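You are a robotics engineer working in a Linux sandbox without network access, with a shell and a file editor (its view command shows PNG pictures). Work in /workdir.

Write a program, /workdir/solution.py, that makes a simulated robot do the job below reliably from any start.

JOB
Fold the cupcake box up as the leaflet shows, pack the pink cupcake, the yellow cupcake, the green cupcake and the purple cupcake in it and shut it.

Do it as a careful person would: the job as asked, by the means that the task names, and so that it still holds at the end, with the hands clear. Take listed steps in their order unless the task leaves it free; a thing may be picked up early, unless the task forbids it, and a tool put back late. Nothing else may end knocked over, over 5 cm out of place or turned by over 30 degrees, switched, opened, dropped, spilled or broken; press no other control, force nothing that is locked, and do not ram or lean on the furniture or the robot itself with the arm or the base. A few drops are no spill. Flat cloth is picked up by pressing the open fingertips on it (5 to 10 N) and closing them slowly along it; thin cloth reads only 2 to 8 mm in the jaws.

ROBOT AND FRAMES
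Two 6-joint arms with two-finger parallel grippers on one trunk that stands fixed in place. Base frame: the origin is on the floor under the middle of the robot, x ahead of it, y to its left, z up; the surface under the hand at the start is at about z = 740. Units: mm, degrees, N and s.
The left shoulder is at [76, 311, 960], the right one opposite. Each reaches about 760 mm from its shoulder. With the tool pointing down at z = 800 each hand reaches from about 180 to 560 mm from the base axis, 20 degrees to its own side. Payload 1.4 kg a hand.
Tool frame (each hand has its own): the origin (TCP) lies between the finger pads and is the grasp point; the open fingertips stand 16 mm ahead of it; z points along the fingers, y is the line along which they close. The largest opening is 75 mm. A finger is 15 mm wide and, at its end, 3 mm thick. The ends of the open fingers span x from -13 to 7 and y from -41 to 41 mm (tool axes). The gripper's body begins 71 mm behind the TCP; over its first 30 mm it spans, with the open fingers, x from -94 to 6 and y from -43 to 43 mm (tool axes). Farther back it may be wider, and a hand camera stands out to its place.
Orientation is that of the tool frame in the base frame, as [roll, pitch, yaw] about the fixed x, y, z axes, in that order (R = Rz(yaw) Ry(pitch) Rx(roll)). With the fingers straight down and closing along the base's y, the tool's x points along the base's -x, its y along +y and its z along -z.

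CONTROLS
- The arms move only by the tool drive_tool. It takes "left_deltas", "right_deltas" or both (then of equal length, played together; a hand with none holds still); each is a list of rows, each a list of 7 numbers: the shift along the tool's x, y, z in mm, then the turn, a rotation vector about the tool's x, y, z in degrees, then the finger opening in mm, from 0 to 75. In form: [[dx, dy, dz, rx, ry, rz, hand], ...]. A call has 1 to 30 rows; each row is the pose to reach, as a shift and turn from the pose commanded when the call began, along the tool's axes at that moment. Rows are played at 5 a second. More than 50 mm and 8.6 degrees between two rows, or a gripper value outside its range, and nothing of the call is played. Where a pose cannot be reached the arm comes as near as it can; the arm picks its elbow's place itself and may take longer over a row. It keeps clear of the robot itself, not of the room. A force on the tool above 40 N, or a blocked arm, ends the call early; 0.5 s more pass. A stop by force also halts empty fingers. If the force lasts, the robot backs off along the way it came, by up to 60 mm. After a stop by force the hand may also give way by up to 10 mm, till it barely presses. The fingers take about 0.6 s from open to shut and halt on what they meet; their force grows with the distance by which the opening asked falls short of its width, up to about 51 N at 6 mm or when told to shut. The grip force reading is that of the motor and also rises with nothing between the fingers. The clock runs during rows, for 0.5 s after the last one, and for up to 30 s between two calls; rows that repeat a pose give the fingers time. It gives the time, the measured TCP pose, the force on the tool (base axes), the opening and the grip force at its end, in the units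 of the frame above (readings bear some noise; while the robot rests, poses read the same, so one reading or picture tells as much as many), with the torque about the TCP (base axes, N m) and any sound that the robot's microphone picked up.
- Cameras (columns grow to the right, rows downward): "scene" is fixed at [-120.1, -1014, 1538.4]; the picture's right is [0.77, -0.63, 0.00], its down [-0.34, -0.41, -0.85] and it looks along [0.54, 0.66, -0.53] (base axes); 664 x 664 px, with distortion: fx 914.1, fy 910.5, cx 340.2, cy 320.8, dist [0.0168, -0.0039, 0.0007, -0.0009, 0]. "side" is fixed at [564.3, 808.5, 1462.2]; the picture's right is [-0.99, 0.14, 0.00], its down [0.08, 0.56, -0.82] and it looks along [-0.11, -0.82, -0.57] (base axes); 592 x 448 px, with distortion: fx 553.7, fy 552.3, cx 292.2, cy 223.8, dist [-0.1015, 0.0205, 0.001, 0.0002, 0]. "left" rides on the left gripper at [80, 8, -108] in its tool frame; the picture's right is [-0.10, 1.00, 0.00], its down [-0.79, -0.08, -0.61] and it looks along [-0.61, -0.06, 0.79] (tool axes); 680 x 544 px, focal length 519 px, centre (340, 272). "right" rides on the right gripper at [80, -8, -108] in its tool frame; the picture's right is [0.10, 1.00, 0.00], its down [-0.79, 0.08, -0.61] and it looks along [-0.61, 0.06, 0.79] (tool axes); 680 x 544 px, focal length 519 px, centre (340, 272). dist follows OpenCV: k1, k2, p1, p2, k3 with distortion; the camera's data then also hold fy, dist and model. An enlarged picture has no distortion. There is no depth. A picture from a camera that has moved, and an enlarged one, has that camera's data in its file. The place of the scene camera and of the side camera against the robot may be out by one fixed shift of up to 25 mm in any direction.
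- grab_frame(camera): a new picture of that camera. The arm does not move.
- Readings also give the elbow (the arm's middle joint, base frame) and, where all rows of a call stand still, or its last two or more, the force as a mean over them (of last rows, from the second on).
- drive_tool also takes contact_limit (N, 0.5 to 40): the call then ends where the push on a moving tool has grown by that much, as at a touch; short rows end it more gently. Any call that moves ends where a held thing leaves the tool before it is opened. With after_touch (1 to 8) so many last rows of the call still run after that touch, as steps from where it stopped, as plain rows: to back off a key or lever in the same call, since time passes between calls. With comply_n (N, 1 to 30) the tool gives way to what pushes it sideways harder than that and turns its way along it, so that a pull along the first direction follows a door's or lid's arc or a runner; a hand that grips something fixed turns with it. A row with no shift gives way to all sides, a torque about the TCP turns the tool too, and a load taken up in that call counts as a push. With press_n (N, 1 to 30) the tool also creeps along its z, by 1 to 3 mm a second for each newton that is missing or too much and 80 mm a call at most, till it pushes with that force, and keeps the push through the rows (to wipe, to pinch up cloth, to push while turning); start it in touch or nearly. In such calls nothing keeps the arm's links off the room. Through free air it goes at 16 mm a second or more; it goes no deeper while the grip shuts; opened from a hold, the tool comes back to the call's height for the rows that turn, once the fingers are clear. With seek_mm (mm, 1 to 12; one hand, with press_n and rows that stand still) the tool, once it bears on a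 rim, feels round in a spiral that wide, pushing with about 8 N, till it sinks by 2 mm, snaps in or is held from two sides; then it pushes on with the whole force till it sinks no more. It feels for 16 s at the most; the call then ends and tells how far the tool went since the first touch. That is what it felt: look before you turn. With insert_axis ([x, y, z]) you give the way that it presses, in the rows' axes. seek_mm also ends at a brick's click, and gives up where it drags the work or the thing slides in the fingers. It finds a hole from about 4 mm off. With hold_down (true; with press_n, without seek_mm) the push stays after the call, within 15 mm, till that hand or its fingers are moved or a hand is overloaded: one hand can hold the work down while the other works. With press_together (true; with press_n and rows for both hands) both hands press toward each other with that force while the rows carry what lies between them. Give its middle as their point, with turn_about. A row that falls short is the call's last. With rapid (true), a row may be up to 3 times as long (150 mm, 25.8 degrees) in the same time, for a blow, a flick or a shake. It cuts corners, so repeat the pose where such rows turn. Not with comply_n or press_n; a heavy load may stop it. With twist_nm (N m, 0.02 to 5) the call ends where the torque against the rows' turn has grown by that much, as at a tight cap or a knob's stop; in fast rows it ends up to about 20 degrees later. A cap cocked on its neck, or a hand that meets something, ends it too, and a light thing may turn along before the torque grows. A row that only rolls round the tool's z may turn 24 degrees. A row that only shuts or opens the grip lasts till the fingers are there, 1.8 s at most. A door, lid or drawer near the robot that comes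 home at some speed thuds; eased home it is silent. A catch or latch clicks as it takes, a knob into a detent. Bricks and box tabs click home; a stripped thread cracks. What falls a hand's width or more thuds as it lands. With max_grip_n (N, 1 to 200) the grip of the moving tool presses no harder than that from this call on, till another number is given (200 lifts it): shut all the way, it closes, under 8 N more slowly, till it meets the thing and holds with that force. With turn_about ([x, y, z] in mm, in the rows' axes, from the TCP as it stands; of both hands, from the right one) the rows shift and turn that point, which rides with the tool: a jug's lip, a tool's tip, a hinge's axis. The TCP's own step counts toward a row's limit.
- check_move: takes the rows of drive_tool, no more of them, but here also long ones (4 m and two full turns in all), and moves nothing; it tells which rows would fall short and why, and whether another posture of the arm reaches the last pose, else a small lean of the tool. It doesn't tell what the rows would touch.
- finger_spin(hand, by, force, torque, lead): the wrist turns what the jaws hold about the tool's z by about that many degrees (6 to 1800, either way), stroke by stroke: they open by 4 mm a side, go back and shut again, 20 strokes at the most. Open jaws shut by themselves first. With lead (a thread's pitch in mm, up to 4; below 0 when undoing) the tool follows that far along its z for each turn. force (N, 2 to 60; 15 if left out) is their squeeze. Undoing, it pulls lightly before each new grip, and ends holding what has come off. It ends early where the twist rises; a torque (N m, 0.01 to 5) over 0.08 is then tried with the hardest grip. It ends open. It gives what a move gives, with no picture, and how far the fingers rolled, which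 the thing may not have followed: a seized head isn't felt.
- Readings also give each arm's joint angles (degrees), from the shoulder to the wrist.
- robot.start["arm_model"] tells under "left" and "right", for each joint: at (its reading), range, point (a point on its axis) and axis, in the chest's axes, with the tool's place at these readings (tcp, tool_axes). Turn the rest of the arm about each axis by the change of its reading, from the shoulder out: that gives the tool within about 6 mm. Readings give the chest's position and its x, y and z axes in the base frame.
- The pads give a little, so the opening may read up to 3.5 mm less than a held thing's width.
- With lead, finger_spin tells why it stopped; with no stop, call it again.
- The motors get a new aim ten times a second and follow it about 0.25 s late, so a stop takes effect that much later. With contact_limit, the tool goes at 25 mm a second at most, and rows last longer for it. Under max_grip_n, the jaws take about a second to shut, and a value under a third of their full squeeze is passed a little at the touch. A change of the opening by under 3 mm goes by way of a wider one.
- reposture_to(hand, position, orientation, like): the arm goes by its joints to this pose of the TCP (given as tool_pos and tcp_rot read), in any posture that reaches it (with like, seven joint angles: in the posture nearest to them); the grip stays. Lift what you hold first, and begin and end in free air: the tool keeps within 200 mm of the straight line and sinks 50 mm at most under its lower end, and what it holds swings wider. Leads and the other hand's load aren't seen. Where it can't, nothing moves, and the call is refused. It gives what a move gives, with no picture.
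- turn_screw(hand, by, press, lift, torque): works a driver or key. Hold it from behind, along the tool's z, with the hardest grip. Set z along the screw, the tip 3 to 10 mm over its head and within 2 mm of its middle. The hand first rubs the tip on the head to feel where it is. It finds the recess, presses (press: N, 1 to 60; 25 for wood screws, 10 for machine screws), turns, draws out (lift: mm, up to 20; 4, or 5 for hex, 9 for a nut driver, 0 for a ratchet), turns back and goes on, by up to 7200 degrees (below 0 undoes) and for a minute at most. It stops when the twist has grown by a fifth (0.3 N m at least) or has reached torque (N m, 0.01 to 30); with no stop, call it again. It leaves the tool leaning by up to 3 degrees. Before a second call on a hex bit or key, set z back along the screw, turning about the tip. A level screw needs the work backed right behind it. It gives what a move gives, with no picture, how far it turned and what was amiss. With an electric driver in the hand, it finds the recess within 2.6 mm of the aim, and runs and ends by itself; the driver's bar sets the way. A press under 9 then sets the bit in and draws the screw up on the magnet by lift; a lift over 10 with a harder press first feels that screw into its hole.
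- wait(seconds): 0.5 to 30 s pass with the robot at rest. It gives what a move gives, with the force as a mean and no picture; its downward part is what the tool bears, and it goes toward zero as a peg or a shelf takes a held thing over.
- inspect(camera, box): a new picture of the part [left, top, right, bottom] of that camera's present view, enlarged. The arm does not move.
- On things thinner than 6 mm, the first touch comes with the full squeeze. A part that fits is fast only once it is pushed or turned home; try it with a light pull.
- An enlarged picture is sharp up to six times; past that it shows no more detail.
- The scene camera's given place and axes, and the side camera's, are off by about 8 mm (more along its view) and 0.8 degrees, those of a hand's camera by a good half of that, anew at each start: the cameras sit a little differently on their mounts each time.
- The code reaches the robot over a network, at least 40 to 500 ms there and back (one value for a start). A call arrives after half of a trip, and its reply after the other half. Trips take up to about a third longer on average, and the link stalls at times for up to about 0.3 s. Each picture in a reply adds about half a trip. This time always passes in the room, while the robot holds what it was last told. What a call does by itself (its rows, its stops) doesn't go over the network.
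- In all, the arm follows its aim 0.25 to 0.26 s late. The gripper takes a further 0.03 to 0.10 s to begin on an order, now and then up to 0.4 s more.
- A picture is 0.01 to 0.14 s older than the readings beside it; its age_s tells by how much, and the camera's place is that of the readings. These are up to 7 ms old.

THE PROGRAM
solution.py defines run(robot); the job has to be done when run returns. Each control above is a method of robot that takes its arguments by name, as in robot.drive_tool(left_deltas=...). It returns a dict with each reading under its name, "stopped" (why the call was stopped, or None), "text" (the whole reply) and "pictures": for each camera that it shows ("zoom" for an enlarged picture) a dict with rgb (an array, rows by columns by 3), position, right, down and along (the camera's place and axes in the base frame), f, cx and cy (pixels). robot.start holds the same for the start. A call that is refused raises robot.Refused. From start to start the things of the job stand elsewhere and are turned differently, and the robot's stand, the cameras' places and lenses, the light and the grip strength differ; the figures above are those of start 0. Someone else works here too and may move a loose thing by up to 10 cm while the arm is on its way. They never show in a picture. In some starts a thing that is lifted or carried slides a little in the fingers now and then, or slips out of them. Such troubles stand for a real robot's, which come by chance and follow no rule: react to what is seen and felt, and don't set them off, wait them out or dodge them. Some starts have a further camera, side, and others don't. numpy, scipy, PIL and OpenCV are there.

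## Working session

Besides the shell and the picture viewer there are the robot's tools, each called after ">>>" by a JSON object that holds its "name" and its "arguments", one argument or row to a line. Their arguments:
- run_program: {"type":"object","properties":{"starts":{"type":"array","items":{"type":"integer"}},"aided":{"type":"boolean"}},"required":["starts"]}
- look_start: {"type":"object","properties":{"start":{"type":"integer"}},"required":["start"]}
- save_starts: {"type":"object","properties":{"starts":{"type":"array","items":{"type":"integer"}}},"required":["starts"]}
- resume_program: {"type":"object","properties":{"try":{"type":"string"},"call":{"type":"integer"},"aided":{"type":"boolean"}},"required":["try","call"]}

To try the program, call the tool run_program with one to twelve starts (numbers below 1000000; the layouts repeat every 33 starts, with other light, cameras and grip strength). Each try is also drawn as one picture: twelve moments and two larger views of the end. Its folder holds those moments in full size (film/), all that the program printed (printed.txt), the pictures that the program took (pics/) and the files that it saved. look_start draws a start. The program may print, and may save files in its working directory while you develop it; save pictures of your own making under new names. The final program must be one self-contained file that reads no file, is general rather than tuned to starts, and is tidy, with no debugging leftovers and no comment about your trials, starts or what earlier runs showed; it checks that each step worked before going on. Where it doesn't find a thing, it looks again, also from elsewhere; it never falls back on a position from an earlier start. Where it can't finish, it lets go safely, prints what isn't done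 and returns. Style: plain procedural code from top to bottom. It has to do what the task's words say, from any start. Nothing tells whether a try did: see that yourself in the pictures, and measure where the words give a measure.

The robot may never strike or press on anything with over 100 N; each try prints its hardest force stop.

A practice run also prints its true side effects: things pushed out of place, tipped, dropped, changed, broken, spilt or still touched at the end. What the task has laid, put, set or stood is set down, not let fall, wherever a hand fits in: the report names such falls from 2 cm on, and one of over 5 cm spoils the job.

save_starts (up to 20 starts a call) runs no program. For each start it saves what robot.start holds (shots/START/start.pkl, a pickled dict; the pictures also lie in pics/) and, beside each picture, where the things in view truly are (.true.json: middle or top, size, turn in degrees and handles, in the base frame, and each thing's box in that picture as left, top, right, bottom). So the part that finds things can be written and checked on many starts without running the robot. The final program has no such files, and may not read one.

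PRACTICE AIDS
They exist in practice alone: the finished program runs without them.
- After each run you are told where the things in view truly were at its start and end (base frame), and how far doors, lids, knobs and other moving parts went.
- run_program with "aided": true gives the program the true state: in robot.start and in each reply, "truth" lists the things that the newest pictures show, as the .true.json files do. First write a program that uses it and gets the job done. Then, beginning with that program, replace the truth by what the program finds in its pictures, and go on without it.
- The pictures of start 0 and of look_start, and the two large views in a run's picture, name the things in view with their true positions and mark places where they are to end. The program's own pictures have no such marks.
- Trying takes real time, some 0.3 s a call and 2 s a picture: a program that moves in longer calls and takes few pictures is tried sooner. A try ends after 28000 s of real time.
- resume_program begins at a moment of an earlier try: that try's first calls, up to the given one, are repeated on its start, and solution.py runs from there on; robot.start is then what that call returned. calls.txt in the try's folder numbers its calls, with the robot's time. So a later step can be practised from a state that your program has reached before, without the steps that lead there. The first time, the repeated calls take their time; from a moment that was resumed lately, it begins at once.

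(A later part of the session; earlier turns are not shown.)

```bash
cd /workdir && cat src/d_see.py src/d_tab.py
```

```text
# ---------------------------------------------------------------- pictures

CARD_COLOUR = np.array([0.47, 0.18])  # log(R/B) and log(R/G), against the grey table
CAST = {}
FIXED = {}  # what takes each fixed camera from its given pose to its true one


PLATE = np.array([[x, y, z] for x in (-60.0, 172.0) for y in (-415.0, 415.0) for z in (840.0, 905.0)])


def robot_mask(view, camera):
    """Where the robot's own plate, mast and arms hide the table."""
    mask = np.zeros(view["value"].shape, np.uint8)
    balls = [(np.array([-25.0, 0.0, z]), 40.0) for z in range(900, 1700, 25)]
    for hand in SIDE.keys() - {camera}:
        T = tool_pose(hand)
        q = joints_at(hand, T)
        links = np.vstack([shoulder(hand) - UP * 50.0, chain(hand, q)[1][1:5]])
        balls += [*zip(arm_balls(hand, q), RADII + 12.0), *((point, 34.0) for point in apply(T, [[x, y, z] for y in (-42, 42) for x, z in ((-5, -10), (-50, -60))]))]
        balls += [(a + (b - a) * t, 50.0) for a, b in zip(links, links[1:]) for t in np.linspace(0.0, 1.0, 10)]
    for point, radius in balls:
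        depth = apply(inverse(view["C"]), point)[2]
        if depth > 2.0 * radius:
            cv2.circle(mask, np.round(project(view, point)).astype(int).tolist(), int(radius * view["K"][0, 0] / depth), 1, -1)
    if apply(inverse(view["C"]), PLATE)[:, 2].min() > 50.0:
        cv2.fillConvexPoly(mask, cv2.convexHull(np.round(project(view, PLATE)).astype(np.int32)), 1)
    return mask > 0


def true_camera(camera, given):
    if camera in ARM:
        return corrected(camera, given @ inverse(ARM[camera]["given mount"])) @ ARM[camera]["mount"]
    return FIXED.get(camera, np.eye(4)) @ given


def lens_of(picture):
    return np.array([[picture["f"], 0, picture["cx"] - 0.5], [0, picture.get("fy", picture["f"]), picture["cy"] - 0.5], [0, 0, 1.0]])


def view_of(picture, camera):
    """A picture without distortion, with its colours measured against grey, and its camera's true pose."""
    K, rgb, given = lens_of(picture), picture["rgb"], camera_pose(picture)
    if picture.get("dist") is not None:
        rgb = cv2.undistort(rgb, K, np.asarray(picture["dist"], float))
    rgb = cv2.GaussianBlur(rgb.astype(np.float32), (0, 0), 0.8) + 2.0
    view = {"camera": camera, "K": K, "given": given, "C": true_camera(camera, given), "rgb": rgb, "value": rgb.mean(-1)}
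    view["seen"] = ~robot_mask(view, camera)
    if camera in ARM and ARM[camera]["fingers"] is not None:
        view["seen"] &= ~ARM[camera]["fingers"]
    colour = np.log(rgb[..., :1] / rgb[..., [2, 1]])
    if camera not in CAST:
        middle = cv2.warpPerspective(np.ones((100, 150), np.uint8), table_homography(view, (300, -450), 4.0), rgb.shape[1::-1])
        grey = (np.abs(colour) < [0.27, 0.16]).all(-1) & (view["value"] > 75) & (view["value"] < 200)
        grey = grey & (middle > 0) if (grey & (middle > 0)).sum() > 1500 else grey
        CAST[camera] = np.median(colour[grey], axis=0) if grey.any() else np.zeros(2)
    view["colour"] = colour - CAST[camera].astype(np.float32)
    warm, red = view["colour"][..., 0], view["colour"][..., 1]
    view["card"] = (warm > 0.3) & (warm < 0.72) & (np.abs(red - 0.4 * warm) < 0.04) & (view["value"] > 35)
    return view


def grab(robot, camera):
    return view_of(robot.grab_frame(camera=camera)["pictures"][camera], camera)


def enlarge(robot, camera, points):
    """An enlarged view of these points from a fixed camera; None if it does not see them."""
    picture = CAMERAS[camera]
    size = np.array(picture["rgb"].shape[1::-1])
    pixels = project({"K": lens_of(picture)}, points, true_camera(camera, camera_pose(picture)))
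    low, high = np.clip(pixels.min(0), 0, size), np.clip(pixels.max(0), 0, size)
    if (high - low).min() < 20:
        return None
    return view_of(robot.inspect(camera=camera, box=[int(edge) for edge in (*low, *high)])["pictures"]["zoom"], camera)


def project(view, points, C=None):
    local = apply(inverse(view["C"] if C is None else C), points) @ view["K"].T
    return local[..., :2] / np.maximum(local[..., 2:], 1.0)


def table_homography(view, corner, cell, height=0.0):
    """Takes a map's column (along y) and row (along x) to the picture's pixels."""
    to_world = np.array([[0, cell, corner[0]], [cell, 0, corner[1]], [0, 0, TABLE_Z + height], [0, 0, 1.0]])
    return view["K"] @ inverse(view["C"])[:3] @ to_world


MAP_CORNER, MAP_CELL, MAP_SHAPE = np.array([-100.0, -900.0]), 4.0, (325, 425)


def from_above(view, image, height=0.0):
    """An image of this view drawn on the map of the table; zero where the camera does not see."""
    H = table_homography(view, MAP_CORNER, MAP_CELL, height)
    rows, columns = np.indices(MAP_SHAPE)
    ahead = H[2, 0] * columns + H[2, 1] * rows + H[2, 2] > 50.0
    return ahead * cv2.warpPerspective(image.astype(np.float32) * view["seen"], H, MAP_SHAPE[::-1],
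                                       flags=cv2.INTER_LINEAR | cv2.WARP_INVERSE_MAP)


def sample(image, pixels, outside=0.0):
    return ndimage.map_coordinates(image, [pixels[..., 1], pixels[..., 0]], order=1, cval=outside, output=float)


def find_blank(views, near=None, radius=60.0, turns=range(-180, 180, 4)):
    """The place where the flat blank's outline best fits the card in these views, and how well (1 at most)."""
    evidence = sum(from_above(v, 2.0 * v["card"] - (v["value"] > 65), CARD) for v in views)
    evidence = np.clip(evidence, -1, 1).astype(np.float32)
    allowed = np.ones(MAP_SHAPE, bool)
    if near is not None:
        allowed = np.linalg.norm(np.indices(MAP_SHAPE).transpose(1, 2, 0) * MAP_CELL + MAP_CORNER - near[:2], axis=-1) < radius
    best = (-1.0, None)
    for angle in turns:
        shape = np.zeros((191, 191), np.uint8)
        for panel in PANELS.values():
            cells = (panel["outline"] @ rot(UP * angle).T)[:, 1::-1] / MAP_CELL + 95
            cv2.fillPoly(shape, [np.round(cells * 16).astype(np.int32)], 1, shift=4)
        inner = shape - cv2.erode(shape, np.ones((13, 13), np.uint8)) * 0.7
        template = (inner - (cv2.dilate(shape, np.ones((11, 11), np.uint8)) - shape)).astype(np.float32)
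        score = cv2.filter2D(evidence, -1, template, borderType=cv2.BORDER_CONSTANT) * allowed / np.abs(template).sum()
        cell = np.unravel_index(score.argmax(), MAP_SHAPE)
        if score[cell] > best[0]:
            best = (score[cell], np.array([*(MAP_CORNER + MAP_CELL * np.array(cell)), angle]))
    return best[1], best[0]


def panel_edges(panel, spacing=4.0):
    """Points along a flat panel's outline, and the way out at each."""
    points, normals = [], []
    for a, b in zip(panel["outline"], np.roll(panel["outline"], -1, 0)):
        length = np.linalg.norm(b - a)
        for along in np.arange(3.0, length - 2.5, spacing) if length > 9 else []:
            points.append(a + (b - a) * along / length)
            normals.append(np.cross(b - a, UP) / length)
    return np.array(points).reshape(-1, 3), np.array(normals).reshape(-1, 3)


EDGES = {name: panel_edges(panel) for name, panel in PANELS.items()}


def silhouette(view, place, angles):
    mask = np.zeros(view["value"].shape, np.uint8)
    for name, panel in PANELS.items():
        corners = np.vstack([panel["outline"] + UP * CARD / 2, panel["outline"] - UP * CARD / 2])
        pixels = project(view, apply(place_pose(place) @ folded(name, angles), corners))
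        cv2.fillConvexPoly(mask, cv2.convexHull(np.round(np.clip(pixels, -3000, 3000) * 16).astype(np.int32)), 1, shift=4)
    return mask


def outline_matches(view, place, angles, reach):
    """Points of the box's silhouette, each with the pixel, within reach, where card gives way to table."""
    mask = silhouette(view, place, angles)
    warmth = view["rgb"][..., 0] - view["rgb"][..., 2]
    span = np.arange(-reach - 3, reach + 3.1, 0.5)
    matches, expected = {}, 0
    for name, (points, normals) in EDGES.items():
        T = place_pose(place) @ folded(name, angles)
        pixels = project(view, apply(T, points))
        along = project(view, apply(T, points + np.cross(UP, normals))) - pixels
        across = along[:, ::-1] * [1, -1] / np.maximum(np.linalg.norm(along, axis=1, keepdims=True), 1e-6)
        across *= np.where(sample(mask, pixels + 7 * across) > sample(mask, pixels - 7 * across), -1, 1)[:, None]
        outward = ((project(view, apply(T, points + UP)) - pixels) * across).sum(1)
        points = points + np.sign(outward)[:, None] * UP * CARD / 2
        pixels = project(view, apply(T, points))
        line = pixels[:, None] + span[None, :, None] * across[:, None]
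        free = (sample(mask, pixels[:, None] + np.linspace(3, max(reach, 9), 4)[None, :, None] * across[:, None]).max(1) < 0.5)
        free &= sample(view["seen"], line[:, ::4]).min(1) > 0.99
        if not free.any():
            continue
        line, points, pixels, across = line[free], points[free], pixels[free], across[free]
        profile = sample(warmth, line)
        fall = (profile[:, :-4] - profile[:, 4:])[:, 4:-4]
        fall *= (sample(view["card"], line)[:, :-12] > 0.5) & (sample(view["colour"][..., 0], line)[:, 12:] < 0.25)
        peak = np.clip(fall.argmax(1), 1, fall.shape[1] - 2)
        before, top, after = (fall[np.arange(len(peak)), peak + i] for i in (-1, 0, 1))
        offset = span[6:-6][peak] + np.clip(0.25 * (before - after) / np.minimum(before - 2 * top + after, -1e-6), -0.25, 0.25)
        good = top > 7
        matches[name] = (points[good], (pixels + offset[:, None] * across)[good], across[good])
        expected += free.sum()
    return matches, expected


def outline_errors(view, matches, place, angles, C):
    B = place_pose(place)
    return np.concatenate([np.zeros(0)] + [((project(view, apply(B @ folded(name, angles), points), C) - pixels) * across).sum(1)
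                                           for name, (points, pixels, across) in matches.items()])


def fit_camera(view, place):
    """Moves the view's camera till the flat blank fits its picture. Returns the matches, or None if it does not fit."""
    for reach in (30, 18, 9, 5, 3):
        matches, expected = outline_matches(view, place, {}, reach)

        def errors(x):
            C = view["C"] @ pose(rot(x[:3]), x[3:])
            return np.r_[outline_errors(view, matches, place, {}, C), x[:3] * 0.5, x[3:] * 0.1]

        fit = least_squares(errors, np.zeros(6), loss="cauchy", f_scale=max(reach / 8, 0.6))
        view["C"] = view["C"] @ pose(rot(fit.x[:3]), fit.x[3:])
    close = (np.abs(fit.fun[:-6]) < 1.0).sum()
    return matches if close > max(70, 0.55 * expected) else None


def find_fingers(views):
    """The mask of a hand's own open fingers, dark in all its views, and the pixels of their tips."""
    relative = np.max([v["value"] / np.median(v["value"][:180]) for v in views], axis=0)
    dark = ndimage.binary_opening(relative < 0.62, iterations=2)
    mask, tips = np.zeros(dark.shape, np.uint8), []
    for left, right in ((0, 340), (340, 680)):
        labels = ndimage.label(dark[110:420, left:right])[0]
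        if not labels.any():
            return None, None
        rows, columns = np.nonzero(labels == np.bincount(labels.ravel())[1:].argmax() + 1)
        pixels = np.stack([columns + left, rows + 110], 1)
        cv2.fillConvexPoly(mask, cv2.convexHull(np.vstack([pixels, [[left * 2, 420]]]).astype(np.int32)), 1)
        tips.append([pixels[rows <= rows.min() + 3, 0].mean(), rows.min() + 109.5])
    mask[410:] = 1
    return ndimage.binary_dilation(mask, iterations=5), np.array(tips)


def calibrate(sightings, tips, place):
    """Fits each arm's joint offsets, base and camera mount, and the blank's place, to fitted views of the blank."""
    spread = np.array([2.0] * 6 + [0.4] * 3 + [3.5] * 3 + [0.5] * 3 + [8.0, 8.0, 4.0])

    def errors(x):
        out = [x[:36]]
        for hand, values in zip(SIDE, x[:36].reshape(2, 18) * spread):
            arm = ARM[hand]
            arm["offsets"] = values[:6]
            arm["mount"] = arm["given mount"] @ pose(rot(values[6:9]), values[9:12])
            arm["base"] = shift(values[15:]) @ turn(shoulder(hand), values[12:15])
            for view, seen_from in sightings[hand]:
                T = place_pose(place + x[36:]) @ seen_from @ inverse(arm["mount"])
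                model = corrected(hand, view["given"] @ inverse(arm["given mount"]))
                out += [(tip_of(T) - tip_of(model)) / 1.5, rot_vector(T[:3, :3] @ model[:3, :3].T) / 0.35]
            if tips[hand] is not None:
                pixels = project(sightings[hand][0][0], [[6.5, -39.0, 16.0], [6.5, 39.0, 16.0]], arm["mount"])
                out.append((pixels - tips[hand]).ravel() / 2.0)
        return np.concatenate(out)

    x = least_squares(errors, np.zeros(39), loss="soft_l1", f_scale=2.0, max_nfev=25).x
    errors(x)
    return place + x[36:]


def viewpoints(hand, target, distance):
    """Reachable tool poses whose camera sees the target above the fingers."""
    poses = []
    for angle in range(-180, 180, 20):
        for pitch in (-20, 0, 20):
            for roll in (-25, 0, 25):
                T = pose(rot(UP * angle) @ rot(X * roll) @ rot(Y * pitch) @ tool(NO_FORCE, -UP, X)[:3, :3], NO_FORCE)
                poses.append(shift(target - apply(T @ ARM[hand]["mount"], distance * unit([0.0, -0.27, 1.0]))) @ T)
    poses = np.array(poses)
    return poses[reach_margin(hand, poses) > 8.0]


# ---------------------------------------------------------------- the table and the cupcakes on it

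MAP = {}  # for each cell, how far it is inside the table's edge, and how far from the things that stand about
MAP_POINTS = np.indices(MAP_SHAPE).transpose(1, 2, 0) * MAP_CELL + MAP_CORNER
CAKES = {}  # where each cupcake that is not yet packed or in the hand stands
CAKE = 22.0  # a cupcake is about a ball of this radius
FROSTING = {"pink": (0.38, 0.55), "yellow": (1.1, 0.15), "green": (0.08, -0.32), "purple": (-0.18, 0.28)}
FROSTING_HEIGHT = 35.0


def map_value(name, points):
    return sample(MAP[name], ((points[..., :2] - MAP_CORNER) / MAP_CELL)[..., ::-1], -50.0)


def best_span(coordinate, weights):
    """The interval of a coordinate over which the weights have the largest sum."""
    low = coordinate.min()
    total = np.r_[0.0, np.bincount(((coordinate - low) / MAP_CELL).astype(int), weights).cumsum()]
    end = (total - np.minimum.accumulate(total)).argmax()
    return low + MAP_CELL * np.array([total[:end + 1].argmin(), end])


def fit_table(evidence):
    """How far each cell lies inside the rectangle that holds the most evidence."""
    points, weights = MAP_POINTS[::2, ::2].reshape(-1, 2), evidence[::2, ::2].ravel() - 0.01
    best = (-np.inf, None, None)
    for angle in np.arange(-45.0, 45.0, 1.5):
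        axes = rot(UP * angle)[:2, :2]
        coordinates = (points @ axes).T
        inside, spans = [np.abs(c - np.median(c[weights > 0])) < 150.0 for c in coordinates], [None, None]
        for i in (0, 1, 0, 1):
            spans[i] = best_span(coordinates[i], weights * inside[1 - i])
            inside[i] = (coordinates[i] >= spans[i][0]) & (coordinates[i] < spans[i][1])
        best = max(best, (weights[inside[0] & inside[1]].sum(), axes, np.array(spans)), key=lambda fit: fit[0])
    coordinates = MAP_POINTS @ best[1]
    return np.minimum(coordinates - best[2][:, 0], best[2][:, 1] - coordinates).min(-1)


def map_table(views, place):
    """Finds the table's edges, and the things that stand on it: where no view shows the bare table."""
    blank = np.zeros(MAP_SHAPE, np.uint8)
    for panel in PANELS.values():
        cells = (apply(place_pose(place), panel["outline"])[:, :2] - MAP_CORNER) / MAP_CELL
        cv2.fillPoly(blank, [np.round(cells[:, ::-1]).astype(np.int32)], 1)
    around = ndimage.distance_transform_edt(blank == 0) * MAP_CELL
    bare, floor, lit = np.zeros((3, *MAP_SHAPE))
    for view in views:
        warm, red = view["colour"][..., 0], view["colour"][..., 1]
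        grey = (np.abs(warm) < 0.17) & (np.abs(red) < 0.1)
        near = (from_above(view, grey & (view["value"] > 65)) > 0.99) & (around > 20.0) & (around < 130.0)
        if near.sum() > 300:
            brightness = view["value"] / np.median(from_above(view, view["value"])[near])
            bare += from_above(view, grey & (brightness > 0.68) & (brightness < 1.22))
            floor += from_above(view, (warm > 0.4) & (red < 0.36 * warm) & (red > -0.1) & (brightness > 0.3))
            lit += from_above(view, (brightness > 1.22) | (np.abs(warm) > 0.25) & (brightness > 0.4))
    MAP["table"] = fit_table(np.where(around < 10.0, 0.3, np.clip(bare - 3.0 * floor, -2.0, 1.0)) * np.exp(-around / 250.0))
    things = (lit > 0.5) & (bare < 0.5) & (MAP["table"] > 25.0) & (around > 25.0)
    for cake in CAKES.values():
        things &= np.linalg.norm(MAP_POINTS - cake[:2], axis=-1) > 60.0
    labels, count = ndimage.label(ndimage.binary_opening(ndimage.binary_closing(things), iterations=2))
    tall = np.zeros(MAP_SHAPE, np.uint8)
    for i in range(count):
        cells = np.argwhere(labels == i + 1)[:, ::-1].astype(np.int32)
        if len(cells) * MAP_CELL ** 2 > 1200.0:
            cv2.fillConvexPoly(tall, cv2.convexHull(cells), 1)
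    tall[0, 0] = 1
    MAP["tall"] = ndimage.distance_transform_edt(tall == 0) * MAP_CELL


def frosting(view, colour):
    """How much each pixel looks like this frosting."""
    miss = (view["colour"] - FROSTING[colour]) / (0.45 * np.linalg.norm(FROSTING[colour]))
    if colour == "yellow":
        warm, red = view["colour"][..., 0], view["colour"][..., 1]
        return (warm > 0.8) & (red < 0.2 * warm) & (red > 0.0) & (view["value"] > 60)
    return ((miss ** 2).sum(-1) < 1.0) & (view["value"] > 45)


def find_cake(views, colour):
    """Where a cupcake stands, or None if these views do not show it."""
    evidence = sum(from_above(view, frosting(view, colour), FROSTING_HEIGHT) for view in views) * (MAP["table"] > 0)
    score = ndimage.gaussian_filter(evidence, 3.0) - ndimage.gaussian_filter(evidence, 9.0)
    cell = np.unravel_index(score.argmax(), MAP_SHAPE)
    if score[cell] < 0.22:
        return None
    weights = evidence * (np.linalg.norm(MAP_POINTS - MAP_POINTS[cell], axis=-1) < 32.0)
    return np.r_[(MAP_POINTS * weights[..., None]).sum((0, 1)) / weights.sum(), TABLE_Z]
```

```bash
cd /workdir && cat src/e_plan.py src/f_cake.py
```

```text
# ---------------------------------------------------------------- choosing where and how to work

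# A motion is a list of phases, a phase a list of steps, all in the frame of the box's base.
# A task is a list of the motions that one hand could do, or two such lists: the worker's and the helper's.

BOX = {"place": None, "angles": {}, "clicks": 0, "aside": set(), "goal": np.zeros(3), "shunned": [], "forked": None, "squeezed": [], "upright": set(),
       "worked": {}, "held": set(), "loading": False}


def stacked(motions):
    rows = [[s for phase in motion for s in phase] for motion in motions]
    return [np.array([[s[i] for s in row] for row in rows]) for i in range(4)] + [sum(map(len, motions[0][:5]))]


def room_around(balls, cakes=None):
    """How far an arm's balls are from the table, the things that stand about and the cupcakes."""
    height = balls[..., 2] - TABLE_Z
    room = np.minimum(height + UNDERSIDE, map_value("tall", balls) + 0.4 * height - 20.0)
    for cake in CAKES.values() if cakes is None else cakes:
        room = np.minimum(room, np.linalg.norm(balls - cake - UP * CAKE, axis=-1) - CAKE)
    return room - RADII


def ease(hand, stack, B, cakes=None):
    """For each motion, how far it stays from all that limits the arm, and the balls of the arm along it."""
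    T, force = B @ stack[0], stack[2] @ B[:3, :3].T
    q = joints_at(hand, T)
    margin = np.minimum(q - LOW, HIGH - q).min((-1, -2))
    margin = np.minimum(margin, (q[..., 2].min(-1) - 26.0) / 2)
    balls = np.zeros((len(q), 2 * q.shape[1], len(RADII), 3))
    near = margin > 0
    if near.any():
        q, bend = q[near], give(hand, (T[near], stack[1][near], force[near], stack[3][near]))
        lead = np.linalg.norm((chain(hand, q + bend)[0] - chain(hand, q)[0])[..., :3, 3], axis=-1).max(-1)
        support = np.where(force[near][..., 2] < -6.5, map_value("table", tip_of(T[near])), 99.0).min(-1)
        q = np.concatenate([q, q + bend - ARM[hand]["offsets"]], 1)
        balls[near] = arm_balls(hand, q)
        room = room_around(balls[near][:, :T.shape[1]], cakes)
        strain = np.abs(bend).max((-1, -2))
        margins = [joint_margin(hand, q).min(-1), room.min((-1, -2)), 4.0 * (15.0 - strain), (116.0 - lead) / 2, support - 12.0]
        margin[near] = np.min(margins, axis=0).clip(max=16.0) - 0.1 * strain
    return margin, balls[:, np.arange(balls.shape[1]) % T.shape[1] < stack[4]]


def best_way(stacks, B, workers):
    """The margin, the worker and the motion of each hand that suit a task best with the box at B."""
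    best = (-99.0, None, None)
    for worker in workers:
        margin, balls = ease(worker, stacks[0], B)
        if len(stacks) == 1 or margin.max() <= max(best[0], 0.0):
            best = max(best, (margin.max() - 50.0 * (len(stacks) - 1), worker, [margin.argmax()]), key=lambda way: way[0])
            continue
        other, other_balls = ease(OTHER[worker], stacks[1], B)
        rows, columns = (np.flatnonzero(margins > max(best[0], 0.0)) for margins in (margin, other))
        if len(columns):
            hopes = np.minimum.outer(margin[rows], other[columns])
            hopes = np.minimum(hopes, arms_gap(balls[rows, ::7], other_balls[columns, 4:5]) / 3.0 - 10.0)
            for k in np.argsort(-hopes, axis=None)[:40]:
                i, j = rows[k // len(columns)], columns[k % len(columns)]
                if hopes.flat[k] > max(best[0], 0.0):
                    gap = arms_gap(balls[i:i + 1], other_balls[j:j + 1]).min() / 3.0 - 10.0
                    best = max(best, (min(hopes.flat[k], gap), worker, [i, j]), key=lambda way: way[0])
    return best


def box_points(angles, names=PANELS):
    return np.vstack([apply(folded(name, angles), PANELS[name]["outline"]) for name in names])


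def laid(points, places):
    """Where points of the box lie on the table, for each of these places."""
    spots = (points[:, 0] + 1j * points[:, 1]) * np.exp(1j * np.radians(places[..., 2:])) + places[..., :1] + 1j * places[..., 1:2]
    return np.stack([spots.real, spots.imag], -1)


def off_the_robot(*states):
    """A test of places: whether the box, in each of these states, keeps off the robot's shoulder plate."""
    points = np.vstack([apply(move, box_points(angles)) for move, angles in states])
    return lambda places: laid(points[points[:, 2] > 75.0], places)[..., 0].min(-1, initial=999.0) > 192.0


def box_room(places, resting=np.zeros((0, 3))):
    """For each place, how far the box is from other things, and it and the resting points from the table's edge."""
    outline = np.vstack([box_points(BOX["angles"]), [[x, y, 0] for x in (-72, 0, 72) for y in range(-50, 100, 40)],
                         apply(folded("lid", BOX["angles"]), [[x, y, 0] for x in (-72, 0, 72) for y in range(150, 300, 40)])])
    points = laid(outline, places)
    reach = 570.0 - np.hypot(places[..., 0] - 60.0, np.abs(places[..., 1]) - 300.0)
    clear = map_value("tall", points)
    for cake in (spot for colour, spot in CAKES.items() if not packed(colour)):
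        clear = np.minimum(clear, np.hypot(points[..., 0] - cake[0], points[..., 1] - cake[1]) - CAKE)
    return np.min([clear.min(-1) - 15.0, (points[..., 0] - 130.0 - 55.0 * (outline[:, 2] > 80.0)).min(-1), reach,
                   map_value("table", laid(np.vstack([resting, [[-30, -20, 0], [30, -20, 0], [0, 110, 0]]]), places)).min(-1) - 10.0], axis=0)


GRID_CORNER, GRID_STEP = np.array([240.0, -480.0, 0.0]), np.array([40.0, 40.0, 15.0])
GRID = np.indices((11, 22, 24)).transpose(1, 2, 3, 0) * GRID_STEP + GRID_CORNER


def hold_room(places):
    """For each place, how well a hand reaches a wall to carry the box by; with two walls or none, one way is always there."""
    if len(walls_to_hold()) != 1:
        return 30.0
    grips = np.array([motion[2][0][0] for motion in wall_motions(walls_to_hold(), (-35, 35), [np.eye(4)] * 2)])
    frames = np.array([place_pose(place) for place in places.reshape(-1, 3)]).reshape(places.shape[:-1] + (4, 4))
    angles = (joints_at(hand, frames @ grip) for hand in SIDE for grip in grips)
    return np.max([np.minimum(q - LOW - [0, 0, 40, 0, 0, 0], HIGH - q).min(-1) for q in angles], axis=0) - 8.0


def way_between(a, b):
    way = b - a
    way[..., 2] = wrap(way[..., 2])
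    return way


def way_length(a, b):
    return np.linalg.norm(way_between(a, b) * [1, 1, 3], axis=-1)


def leg_lengths(room, starts, end):
    """The length of the straight way from each start to the end; endless where the box has no room on it, or less than at first."""
    cells = (starts[:, None] + way_between(starts, end)[:, None] * np.linspace(0.0, 1.0, 13)[:, None] - GRID_CORNER) / GRID_STEP
    cells[..., 2] %= room.shape[2] - 1
    rooms = ndimage.map_coordinates(room, np.moveaxis(cells, -1, 0), order=1, mode="nearest")
    return np.where(rooms.min(1) >= np.minimum(rooms[:, 0] - 2.0, 0.0), way_length(starts, end) + 150.0, np.inf)


def open_ways():
    """The room for the box at each place of the grid, and corners with the shortest way there: its length and the corner before."""
    room = np.minimum(box_room(GRID), hold_room(GRID)).clip(max=30.0)
    corners = np.vstack([BOX["place"], GRID[room > 2.0][::1 + (room > 2.0).sum() // 450]])
    room = np.concatenate([room, room[..., :1]], -1)
    legs = np.column_stack([leg_lengths(room, corners, corner) for corner in corners])
    return (room, corners, *dijkstra(legs, indices=0, return_predecessors=True))


def way_to(goal, room, corners, lengths, before):
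    """The length of the shortest way on which the box can slide to the goal, and the places where it turns off or ends."""
    lengths = lengths + leg_lengths(room, corners, goal)
    way, i = [goal], lengths.argmin()
    while i > 0:
        way, i = [corners[i], *way], before[i]
    return lengths.min(), way


def best_place(tasks, resting, suits=()):
    """The merit of the best place, a near one where each of these tasks is easy, and the way there; None if there is none."""
    here = BOX["place"]
    stacks = [[stacked(motions) for motions in task] for task in tasks]
    places = np.vstack([here, GRID[box_room(GRID, resting) > 0]])
    costs = way_length(here, places) / 120.0 + 2.0
    costs[0] = 0.0 if box_room(here, resting) > -10 else 50.0
    for place in BOX["shunned"]:
        costs += 12.0 * (way_length(places, place) < 70.0)
    if not walls_to_hold():
        costs[1:] += np.maximum(np.linalg.norm(places[1:, :2] - WORK[:2], axis=1) - 80.0, 0.0) / 15.0
        costs += np.maximum(np.abs(way_between(here, places)[:, 2]) - 8.0, 0.0) ** 0.5
    for test in suits:
        costs += 50.0 * ~test(places)
    best, ways = (-30.0, None), open_ways()
    for i in np.argsort(costs):
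        if 12.0 - costs[i] < best[0]:
            break
        length, way = way_to(places[i], *ways) if i else (150.0, [])
        cost, merit = costs[i] + (length - 150.0 - way_length(here, places[i])) / 200.0, 12.0
        for stack in stacks:
            if merit - cost > best[0] and merit > 2.0:
                merit = min(merit, best_way(stack, place_pose(places[i]), SIDE)[0])
        if merit > 2.0 and merit - cost > best[0]:
            best = (merit - cost, way)
    return best


def cost_of(task):
    """How hard a task is with the box where it is, or a short way off."""
    stacks = [stacked(motions) for motions in task]
    shifts = np.array([[0, 0, 0], [0, 0, 30], [0, 0, -30], [0, 0, 60], [0, 0, -60]])
    places = [BOX["place"]] + [np.r_[WORK[:2], BOX["place"][2]] + change for change in shifts]
    return next((i for i, place in enumerate(places) if best_way(stacks, place_pose(place), SIDE)[0] > 4.0), len(places))


def prepare(task, workers=SIDE):
    """The worker and the motions, in the robot's frame, for a task with the box where it is."""
    B = place_pose(BOX["place"])
    margin, worker, chosen = best_way([stacked(motions) for motions in task], B, workers)
    log("   way", worker, [int(i) for i in chosen or []], "margin %.0f" % margin)
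    if margin < 0:
        raise Trouble("the box is out of reach")
    return (worker, *([moved(B, phase) for phase in motions[i]] for motions, i in zip(task, chosen)))


# ---------------------------------------------------------------- the cupcakes

SLOTS = np.array([[x, y, CARD] for y in (39.0, -25.0) for x in (-32.0, 32.0)])
# Ways to hold a cupcake, the best first: the tool's slant, and how far beyond and above the cupcake's foot the tips are.
GRASPS = ((0, -3, 10), (12, -1, 10), (24, 2, 10), (35, 4, 10), (44, 8, 14), (50, 13, 15), (53, 13, 16), (55, 13, 18),
          (56, 13, 20), (56, 8, 20), (56, 3, 20))
RELEASE = 54.0
WORK = np.array([400.0, -100.0, TABLE_Z])  # about where both arms reach the box


def packed(colour):
    return np.abs(apply(inverse(place_pose(BOX["place"])), CAKES[colour])[:2]).max() < 66.0


def other_cakes(colour):
    return [spot for other, spot in CAKES.items() if other != colour]


def backed_off(T, distance, opening):
    """A grasp's pose some way back: above it or, for a wide open hand that stretches far, along its fingers."""
    return step(shift(distance * (-T[:3, 2] if opening == OPEN and T[2, 2] > -0.76 else UP)) @ T, opening)


def cake_motions(point, grasp, opening):
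    """Ways down to a cupcake that stands at the point, with the jaws level round its widest part."""
    slant, beyond, height = grasp
    poses = [tool(point - camera * beyond + UP * height, -camera * sin(slant) - UP * cos(slant), camera)
             for camera in map(heading, range(0, 360, 10))]
    return [[[backed_off(T, distance, opening) for distance in (60.0, 30.0, 0.0)]] for T in poses]


def best_grasp(hand, point, grasp, opening, others):
    """The margin and the tool pose that suit a cupcake at the point best, between the box and the others."""
    B = place_pose(BOX["place"])
    motions = cake_motions(apply(inverse(B), point), grasp, opening)
    gaps = clearance(motions, [box_state()], cakes=[apply(inverse(B), other) for other in others])
    margins = np.minimum(ease(hand, stacked(motions), B, others)[0], 3.0 * gaps + 3.0)
    return margins.max(), B @ motions[margins.argmax()][0][-1][0]


def best_transfer(start, goal, others):
    """The margin, the hand and the grasp for taking a cupcake from start to goal."""
    ways = [(min(best_grasp(hand, start, grasp, OPEN, others)[0], best_grasp(hand, goal, grasp, RELEASE, others)[0], 12.0), hand, grasp)
            for hand in SIDE for grasp in GRASPS]
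    return max(ways, key=lambda way: way[0] - 0.5 * GRASPS.index(way[2]))


def cake_route(hand, start, end, others):
    """Tool poses that carry a cupcake low over the table, rising only to pass the box and the other cupcakes."""
    a, b = joints_at(hand, start), joints_at(hand, end)
    tops = np.vstack([apply(place_pose(BOX["place"]) @ folded(name, BOX["angles"]), points) for name, (points, _) in EDGES.items()]
                     + [other + UP * 2.0 * CAKE for other in others])
    radii, poses = np.r_[RADII[:len(HULL) - 1], CAKE][:, None], []
    for share in np.linspace(0.0, 1.0, 2 + int(np.abs((b - a) * [4, 3, 2, 1, 1, 1]).max() / 8.0)):
        T = ARM[hand]["base"] @ chain(hand, a + (b - a) * share)[0]
        balls = apply(T, np.vstack([HULL[:-1], UP * 6.0]))[:, None]
        near = np.linalg.norm((tops - balls)[..., :2], axis=-1) < radii + 55.0
        poses.append(shift(UP * (np.where(near, tops[:, 2], TABLE_Z) + radii + 14.0 - balls[..., 2]).max()) @ T)
    return poses


def spot_cake(robot, colour):
    """Looks for a cupcake from the resting hands and the fixed cameras, and then with the hands aimed elsewhere."""
    for target in ([*CAKES.get(colour, X * 450.0)[:2], TABLE_Z], [450, 250, TABLE_Z], [450, -250, TABLE_Z], [600, 0, TABLE_Z], [300, 0, TABLE_Z]):
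        for hand in SIDE:
            park(robot, hand, np.array(target, float))
        spot = find_cake([grab(robot, camera) for camera in CAMERAS], colour)
        if spot is not None:
            CAKES[colour] = spot
            return
    raise Trouble("the %s cupcake is not to be seen" % colour)


def cake_offset(robot, hand, colour):
    """How far a cupcake is from where it should be, as a hand's camera sees it; None if it does not.

    A camera that looks almost level tells only a small offset across its line of sight."""
    view = grab(robot, hand)
    spot = find_cake([view], colour)
    if spot is None:
        return None
    miss, sight = spot - CAKES[colour], unit(spot + UP * FROSTING_HEIGHT - view["C"][:3, 3])
    if sight[2] < -0.65:
        return miss
    sideways = unit(np.cross(UP, sight))
    return sideways * (miss @ sideways) if np.linalg.norm(np.cross(miss, sight)) < 14.0 else None


def hover(robot, colour, goal, others):
    """Brings a hand over a cupcake till its camera shows it under the fingers. Returns the hand and its poses to pick and put."""
    for _ in range(4):
        margin, hand, grasp = best_transfer(CAKES[colour], goal, others)
        log("   transfer", colour, CAKES[colour], goal, hand, grasp, "margin %.0f" % margin)
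        if margin < -4.0:
            raise Trouble("the %s cupcake is out of reach" % colour)
        pick = best_grasp(hand, CAKES[colour], grasp, OPEN, others)[1]
        make_way(robot, OTHER[hand])
        travel(robot, hand, backed_off(pick, 60.0, OPEN))
        arrive(robot, hand)
        miss = cake_offset(robot, hand, colour); log("      miss", miss)
        if miss is not None and np.linalg.norm(miss) < 12.0:
            return hand, shift(miss) @ pick, best_grasp(hand, goal, grasp, RELEASE, others)[1]
        spot_cake(robot, colour); log("      spotted", CAKES[colour])
    raise Trouble("the %s cupcake is not where it seems to be" % colour)


def take_to(robot, hand, poses, put):
    """Carries the held cupcake through these poses and sets it down."""
    for part, pace in ((poses[:1], 0.3), (poses, 0.6), ([shift(UP * 15.0) @ put], 0.3)):
        if jaw_gap(hand) <= 20.0:
            raise Trouble("the cupcake is not in the hand")
        drive(robot, hand, [step(T, 0.0) for T in part], pace, rest=2); say("over", hand)
    drive(robot, hand, [step(put, 0.0, -UP * 2.0)], 0.12)
    arrive(robot, hand); say("down", hand)
    drive(robot, hand, [step(put, 0.0), step(put, RELEASE)], rest=3)
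    drive(robot, hand, [step(shift(UP * 70.0) @ put, RELEASE)], 0.3, max_grip_n=200)


def transfer(robot, colour, goal):
    """Picks a cupcake up and sets it down at the goal."""
    others = other_cakes(colour)
    hand, pick, put = hover(robot, colour, goal, others)
    drive(robot, hand, [backed_off(pick, 50.0, OPEN), step(pick, OPEN)], 0.15)
    arrive(robot, hand); say("at", hand)
    drive(robot, hand, [step(pick, 0.0)], rest=8, max_grip_n=8); say("grip", hand)
    try:
        take_to(robot, hand, cake_route(hand, pick, put, others), put)
    except Trouble:
        if jaw_gap(hand) > 20.0:
            take_to(robot, hand, cake_route(hand, tool_pose(hand), pick, others), pick)
        let_go(robot)
        spot_cake(robot, colour); log("      spotted", CAKES[colour])
        raise
    CAKES[colour] = goal
    miss = cake_offset(robot, hand, colour); log("      set, miss", miss)
    if miss is None or np.linalg.norm(miss) > 15.0:
        spot_cake(robot, colour); log("      spotted", CAKES[colour])


def suits_packing(places):
    """Whether, at each place, the tray is near the cupcakes' arm and the lid on the far side from them."""
    middle = np.mean([spot for colour, spot in CAKES.items() if not packed(colour)], axis=0)
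    hand = "left" if middle[1] > 0 else "right"
    towards = np.degrees(np.arctan2(middle[1] - places[:, 1], middle[0] - places[:, 0]))
    return (np.abs(wrap(towards - places[:, 2] + 90.0)) < 80.0) & (np.linalg.norm(places[:, :2] - shoulder(hand)[:2], axis=1) < 530.0)


def spot_aside(colour):
    """A free spot for a cupcake, easy to reach and far from where the box is folded; None if it stands well enough."""
    def merit(points):
        reach = np.min([np.linalg.norm(points[..., :2] - shoulder(hand)[:2], axis=-1) for hand in SIDE], axis=0)
        return np.linalg.norm((points - WORK)[..., :2], axis=-1).clip(max=460.0) - 1.5 * np.maximum(reach - 520.0, 0.0)

    here, others = CAKES[colour], other_cakes(colour)
    spots = np.column_stack([MAP_POINTS[::5, ::5].reshape(-1, 2), np.full(MAP_POINTS[::5, ::5, 0].size, TABLE_Z)])
    crowd = np.vstack([apply(place_pose(BOX["place"]), box_points(BOX["angles"])), *others])
    free = (map_value("table", spots) > 45.0) & (map_value("tall", spots) > 70.0) & (spots[:, 0] > 230.0) & (spots[:, 1] * (here[1] - WORK[1]) > 0)
    spots = spots[free & (np.linalg.norm((spots[:, None] - crowd)[..., :2], axis=-1).min(1) > 78.0) & (merit(spots) > merit(here) + 60.0)]
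    pick = max(best_grasp(hand, here, grasp, OPEN, others)[0] for hand in SIDE for grasp in GRASPS)
    for spot in spots[np.argsort(0.05 * np.linalg.norm(spots - here, axis=1) - merit(spots))][:120:4]:
        if best_transfer(here, spot, others)[0] > min(3.0, pick - 1.0):
            return spot
    return None
```

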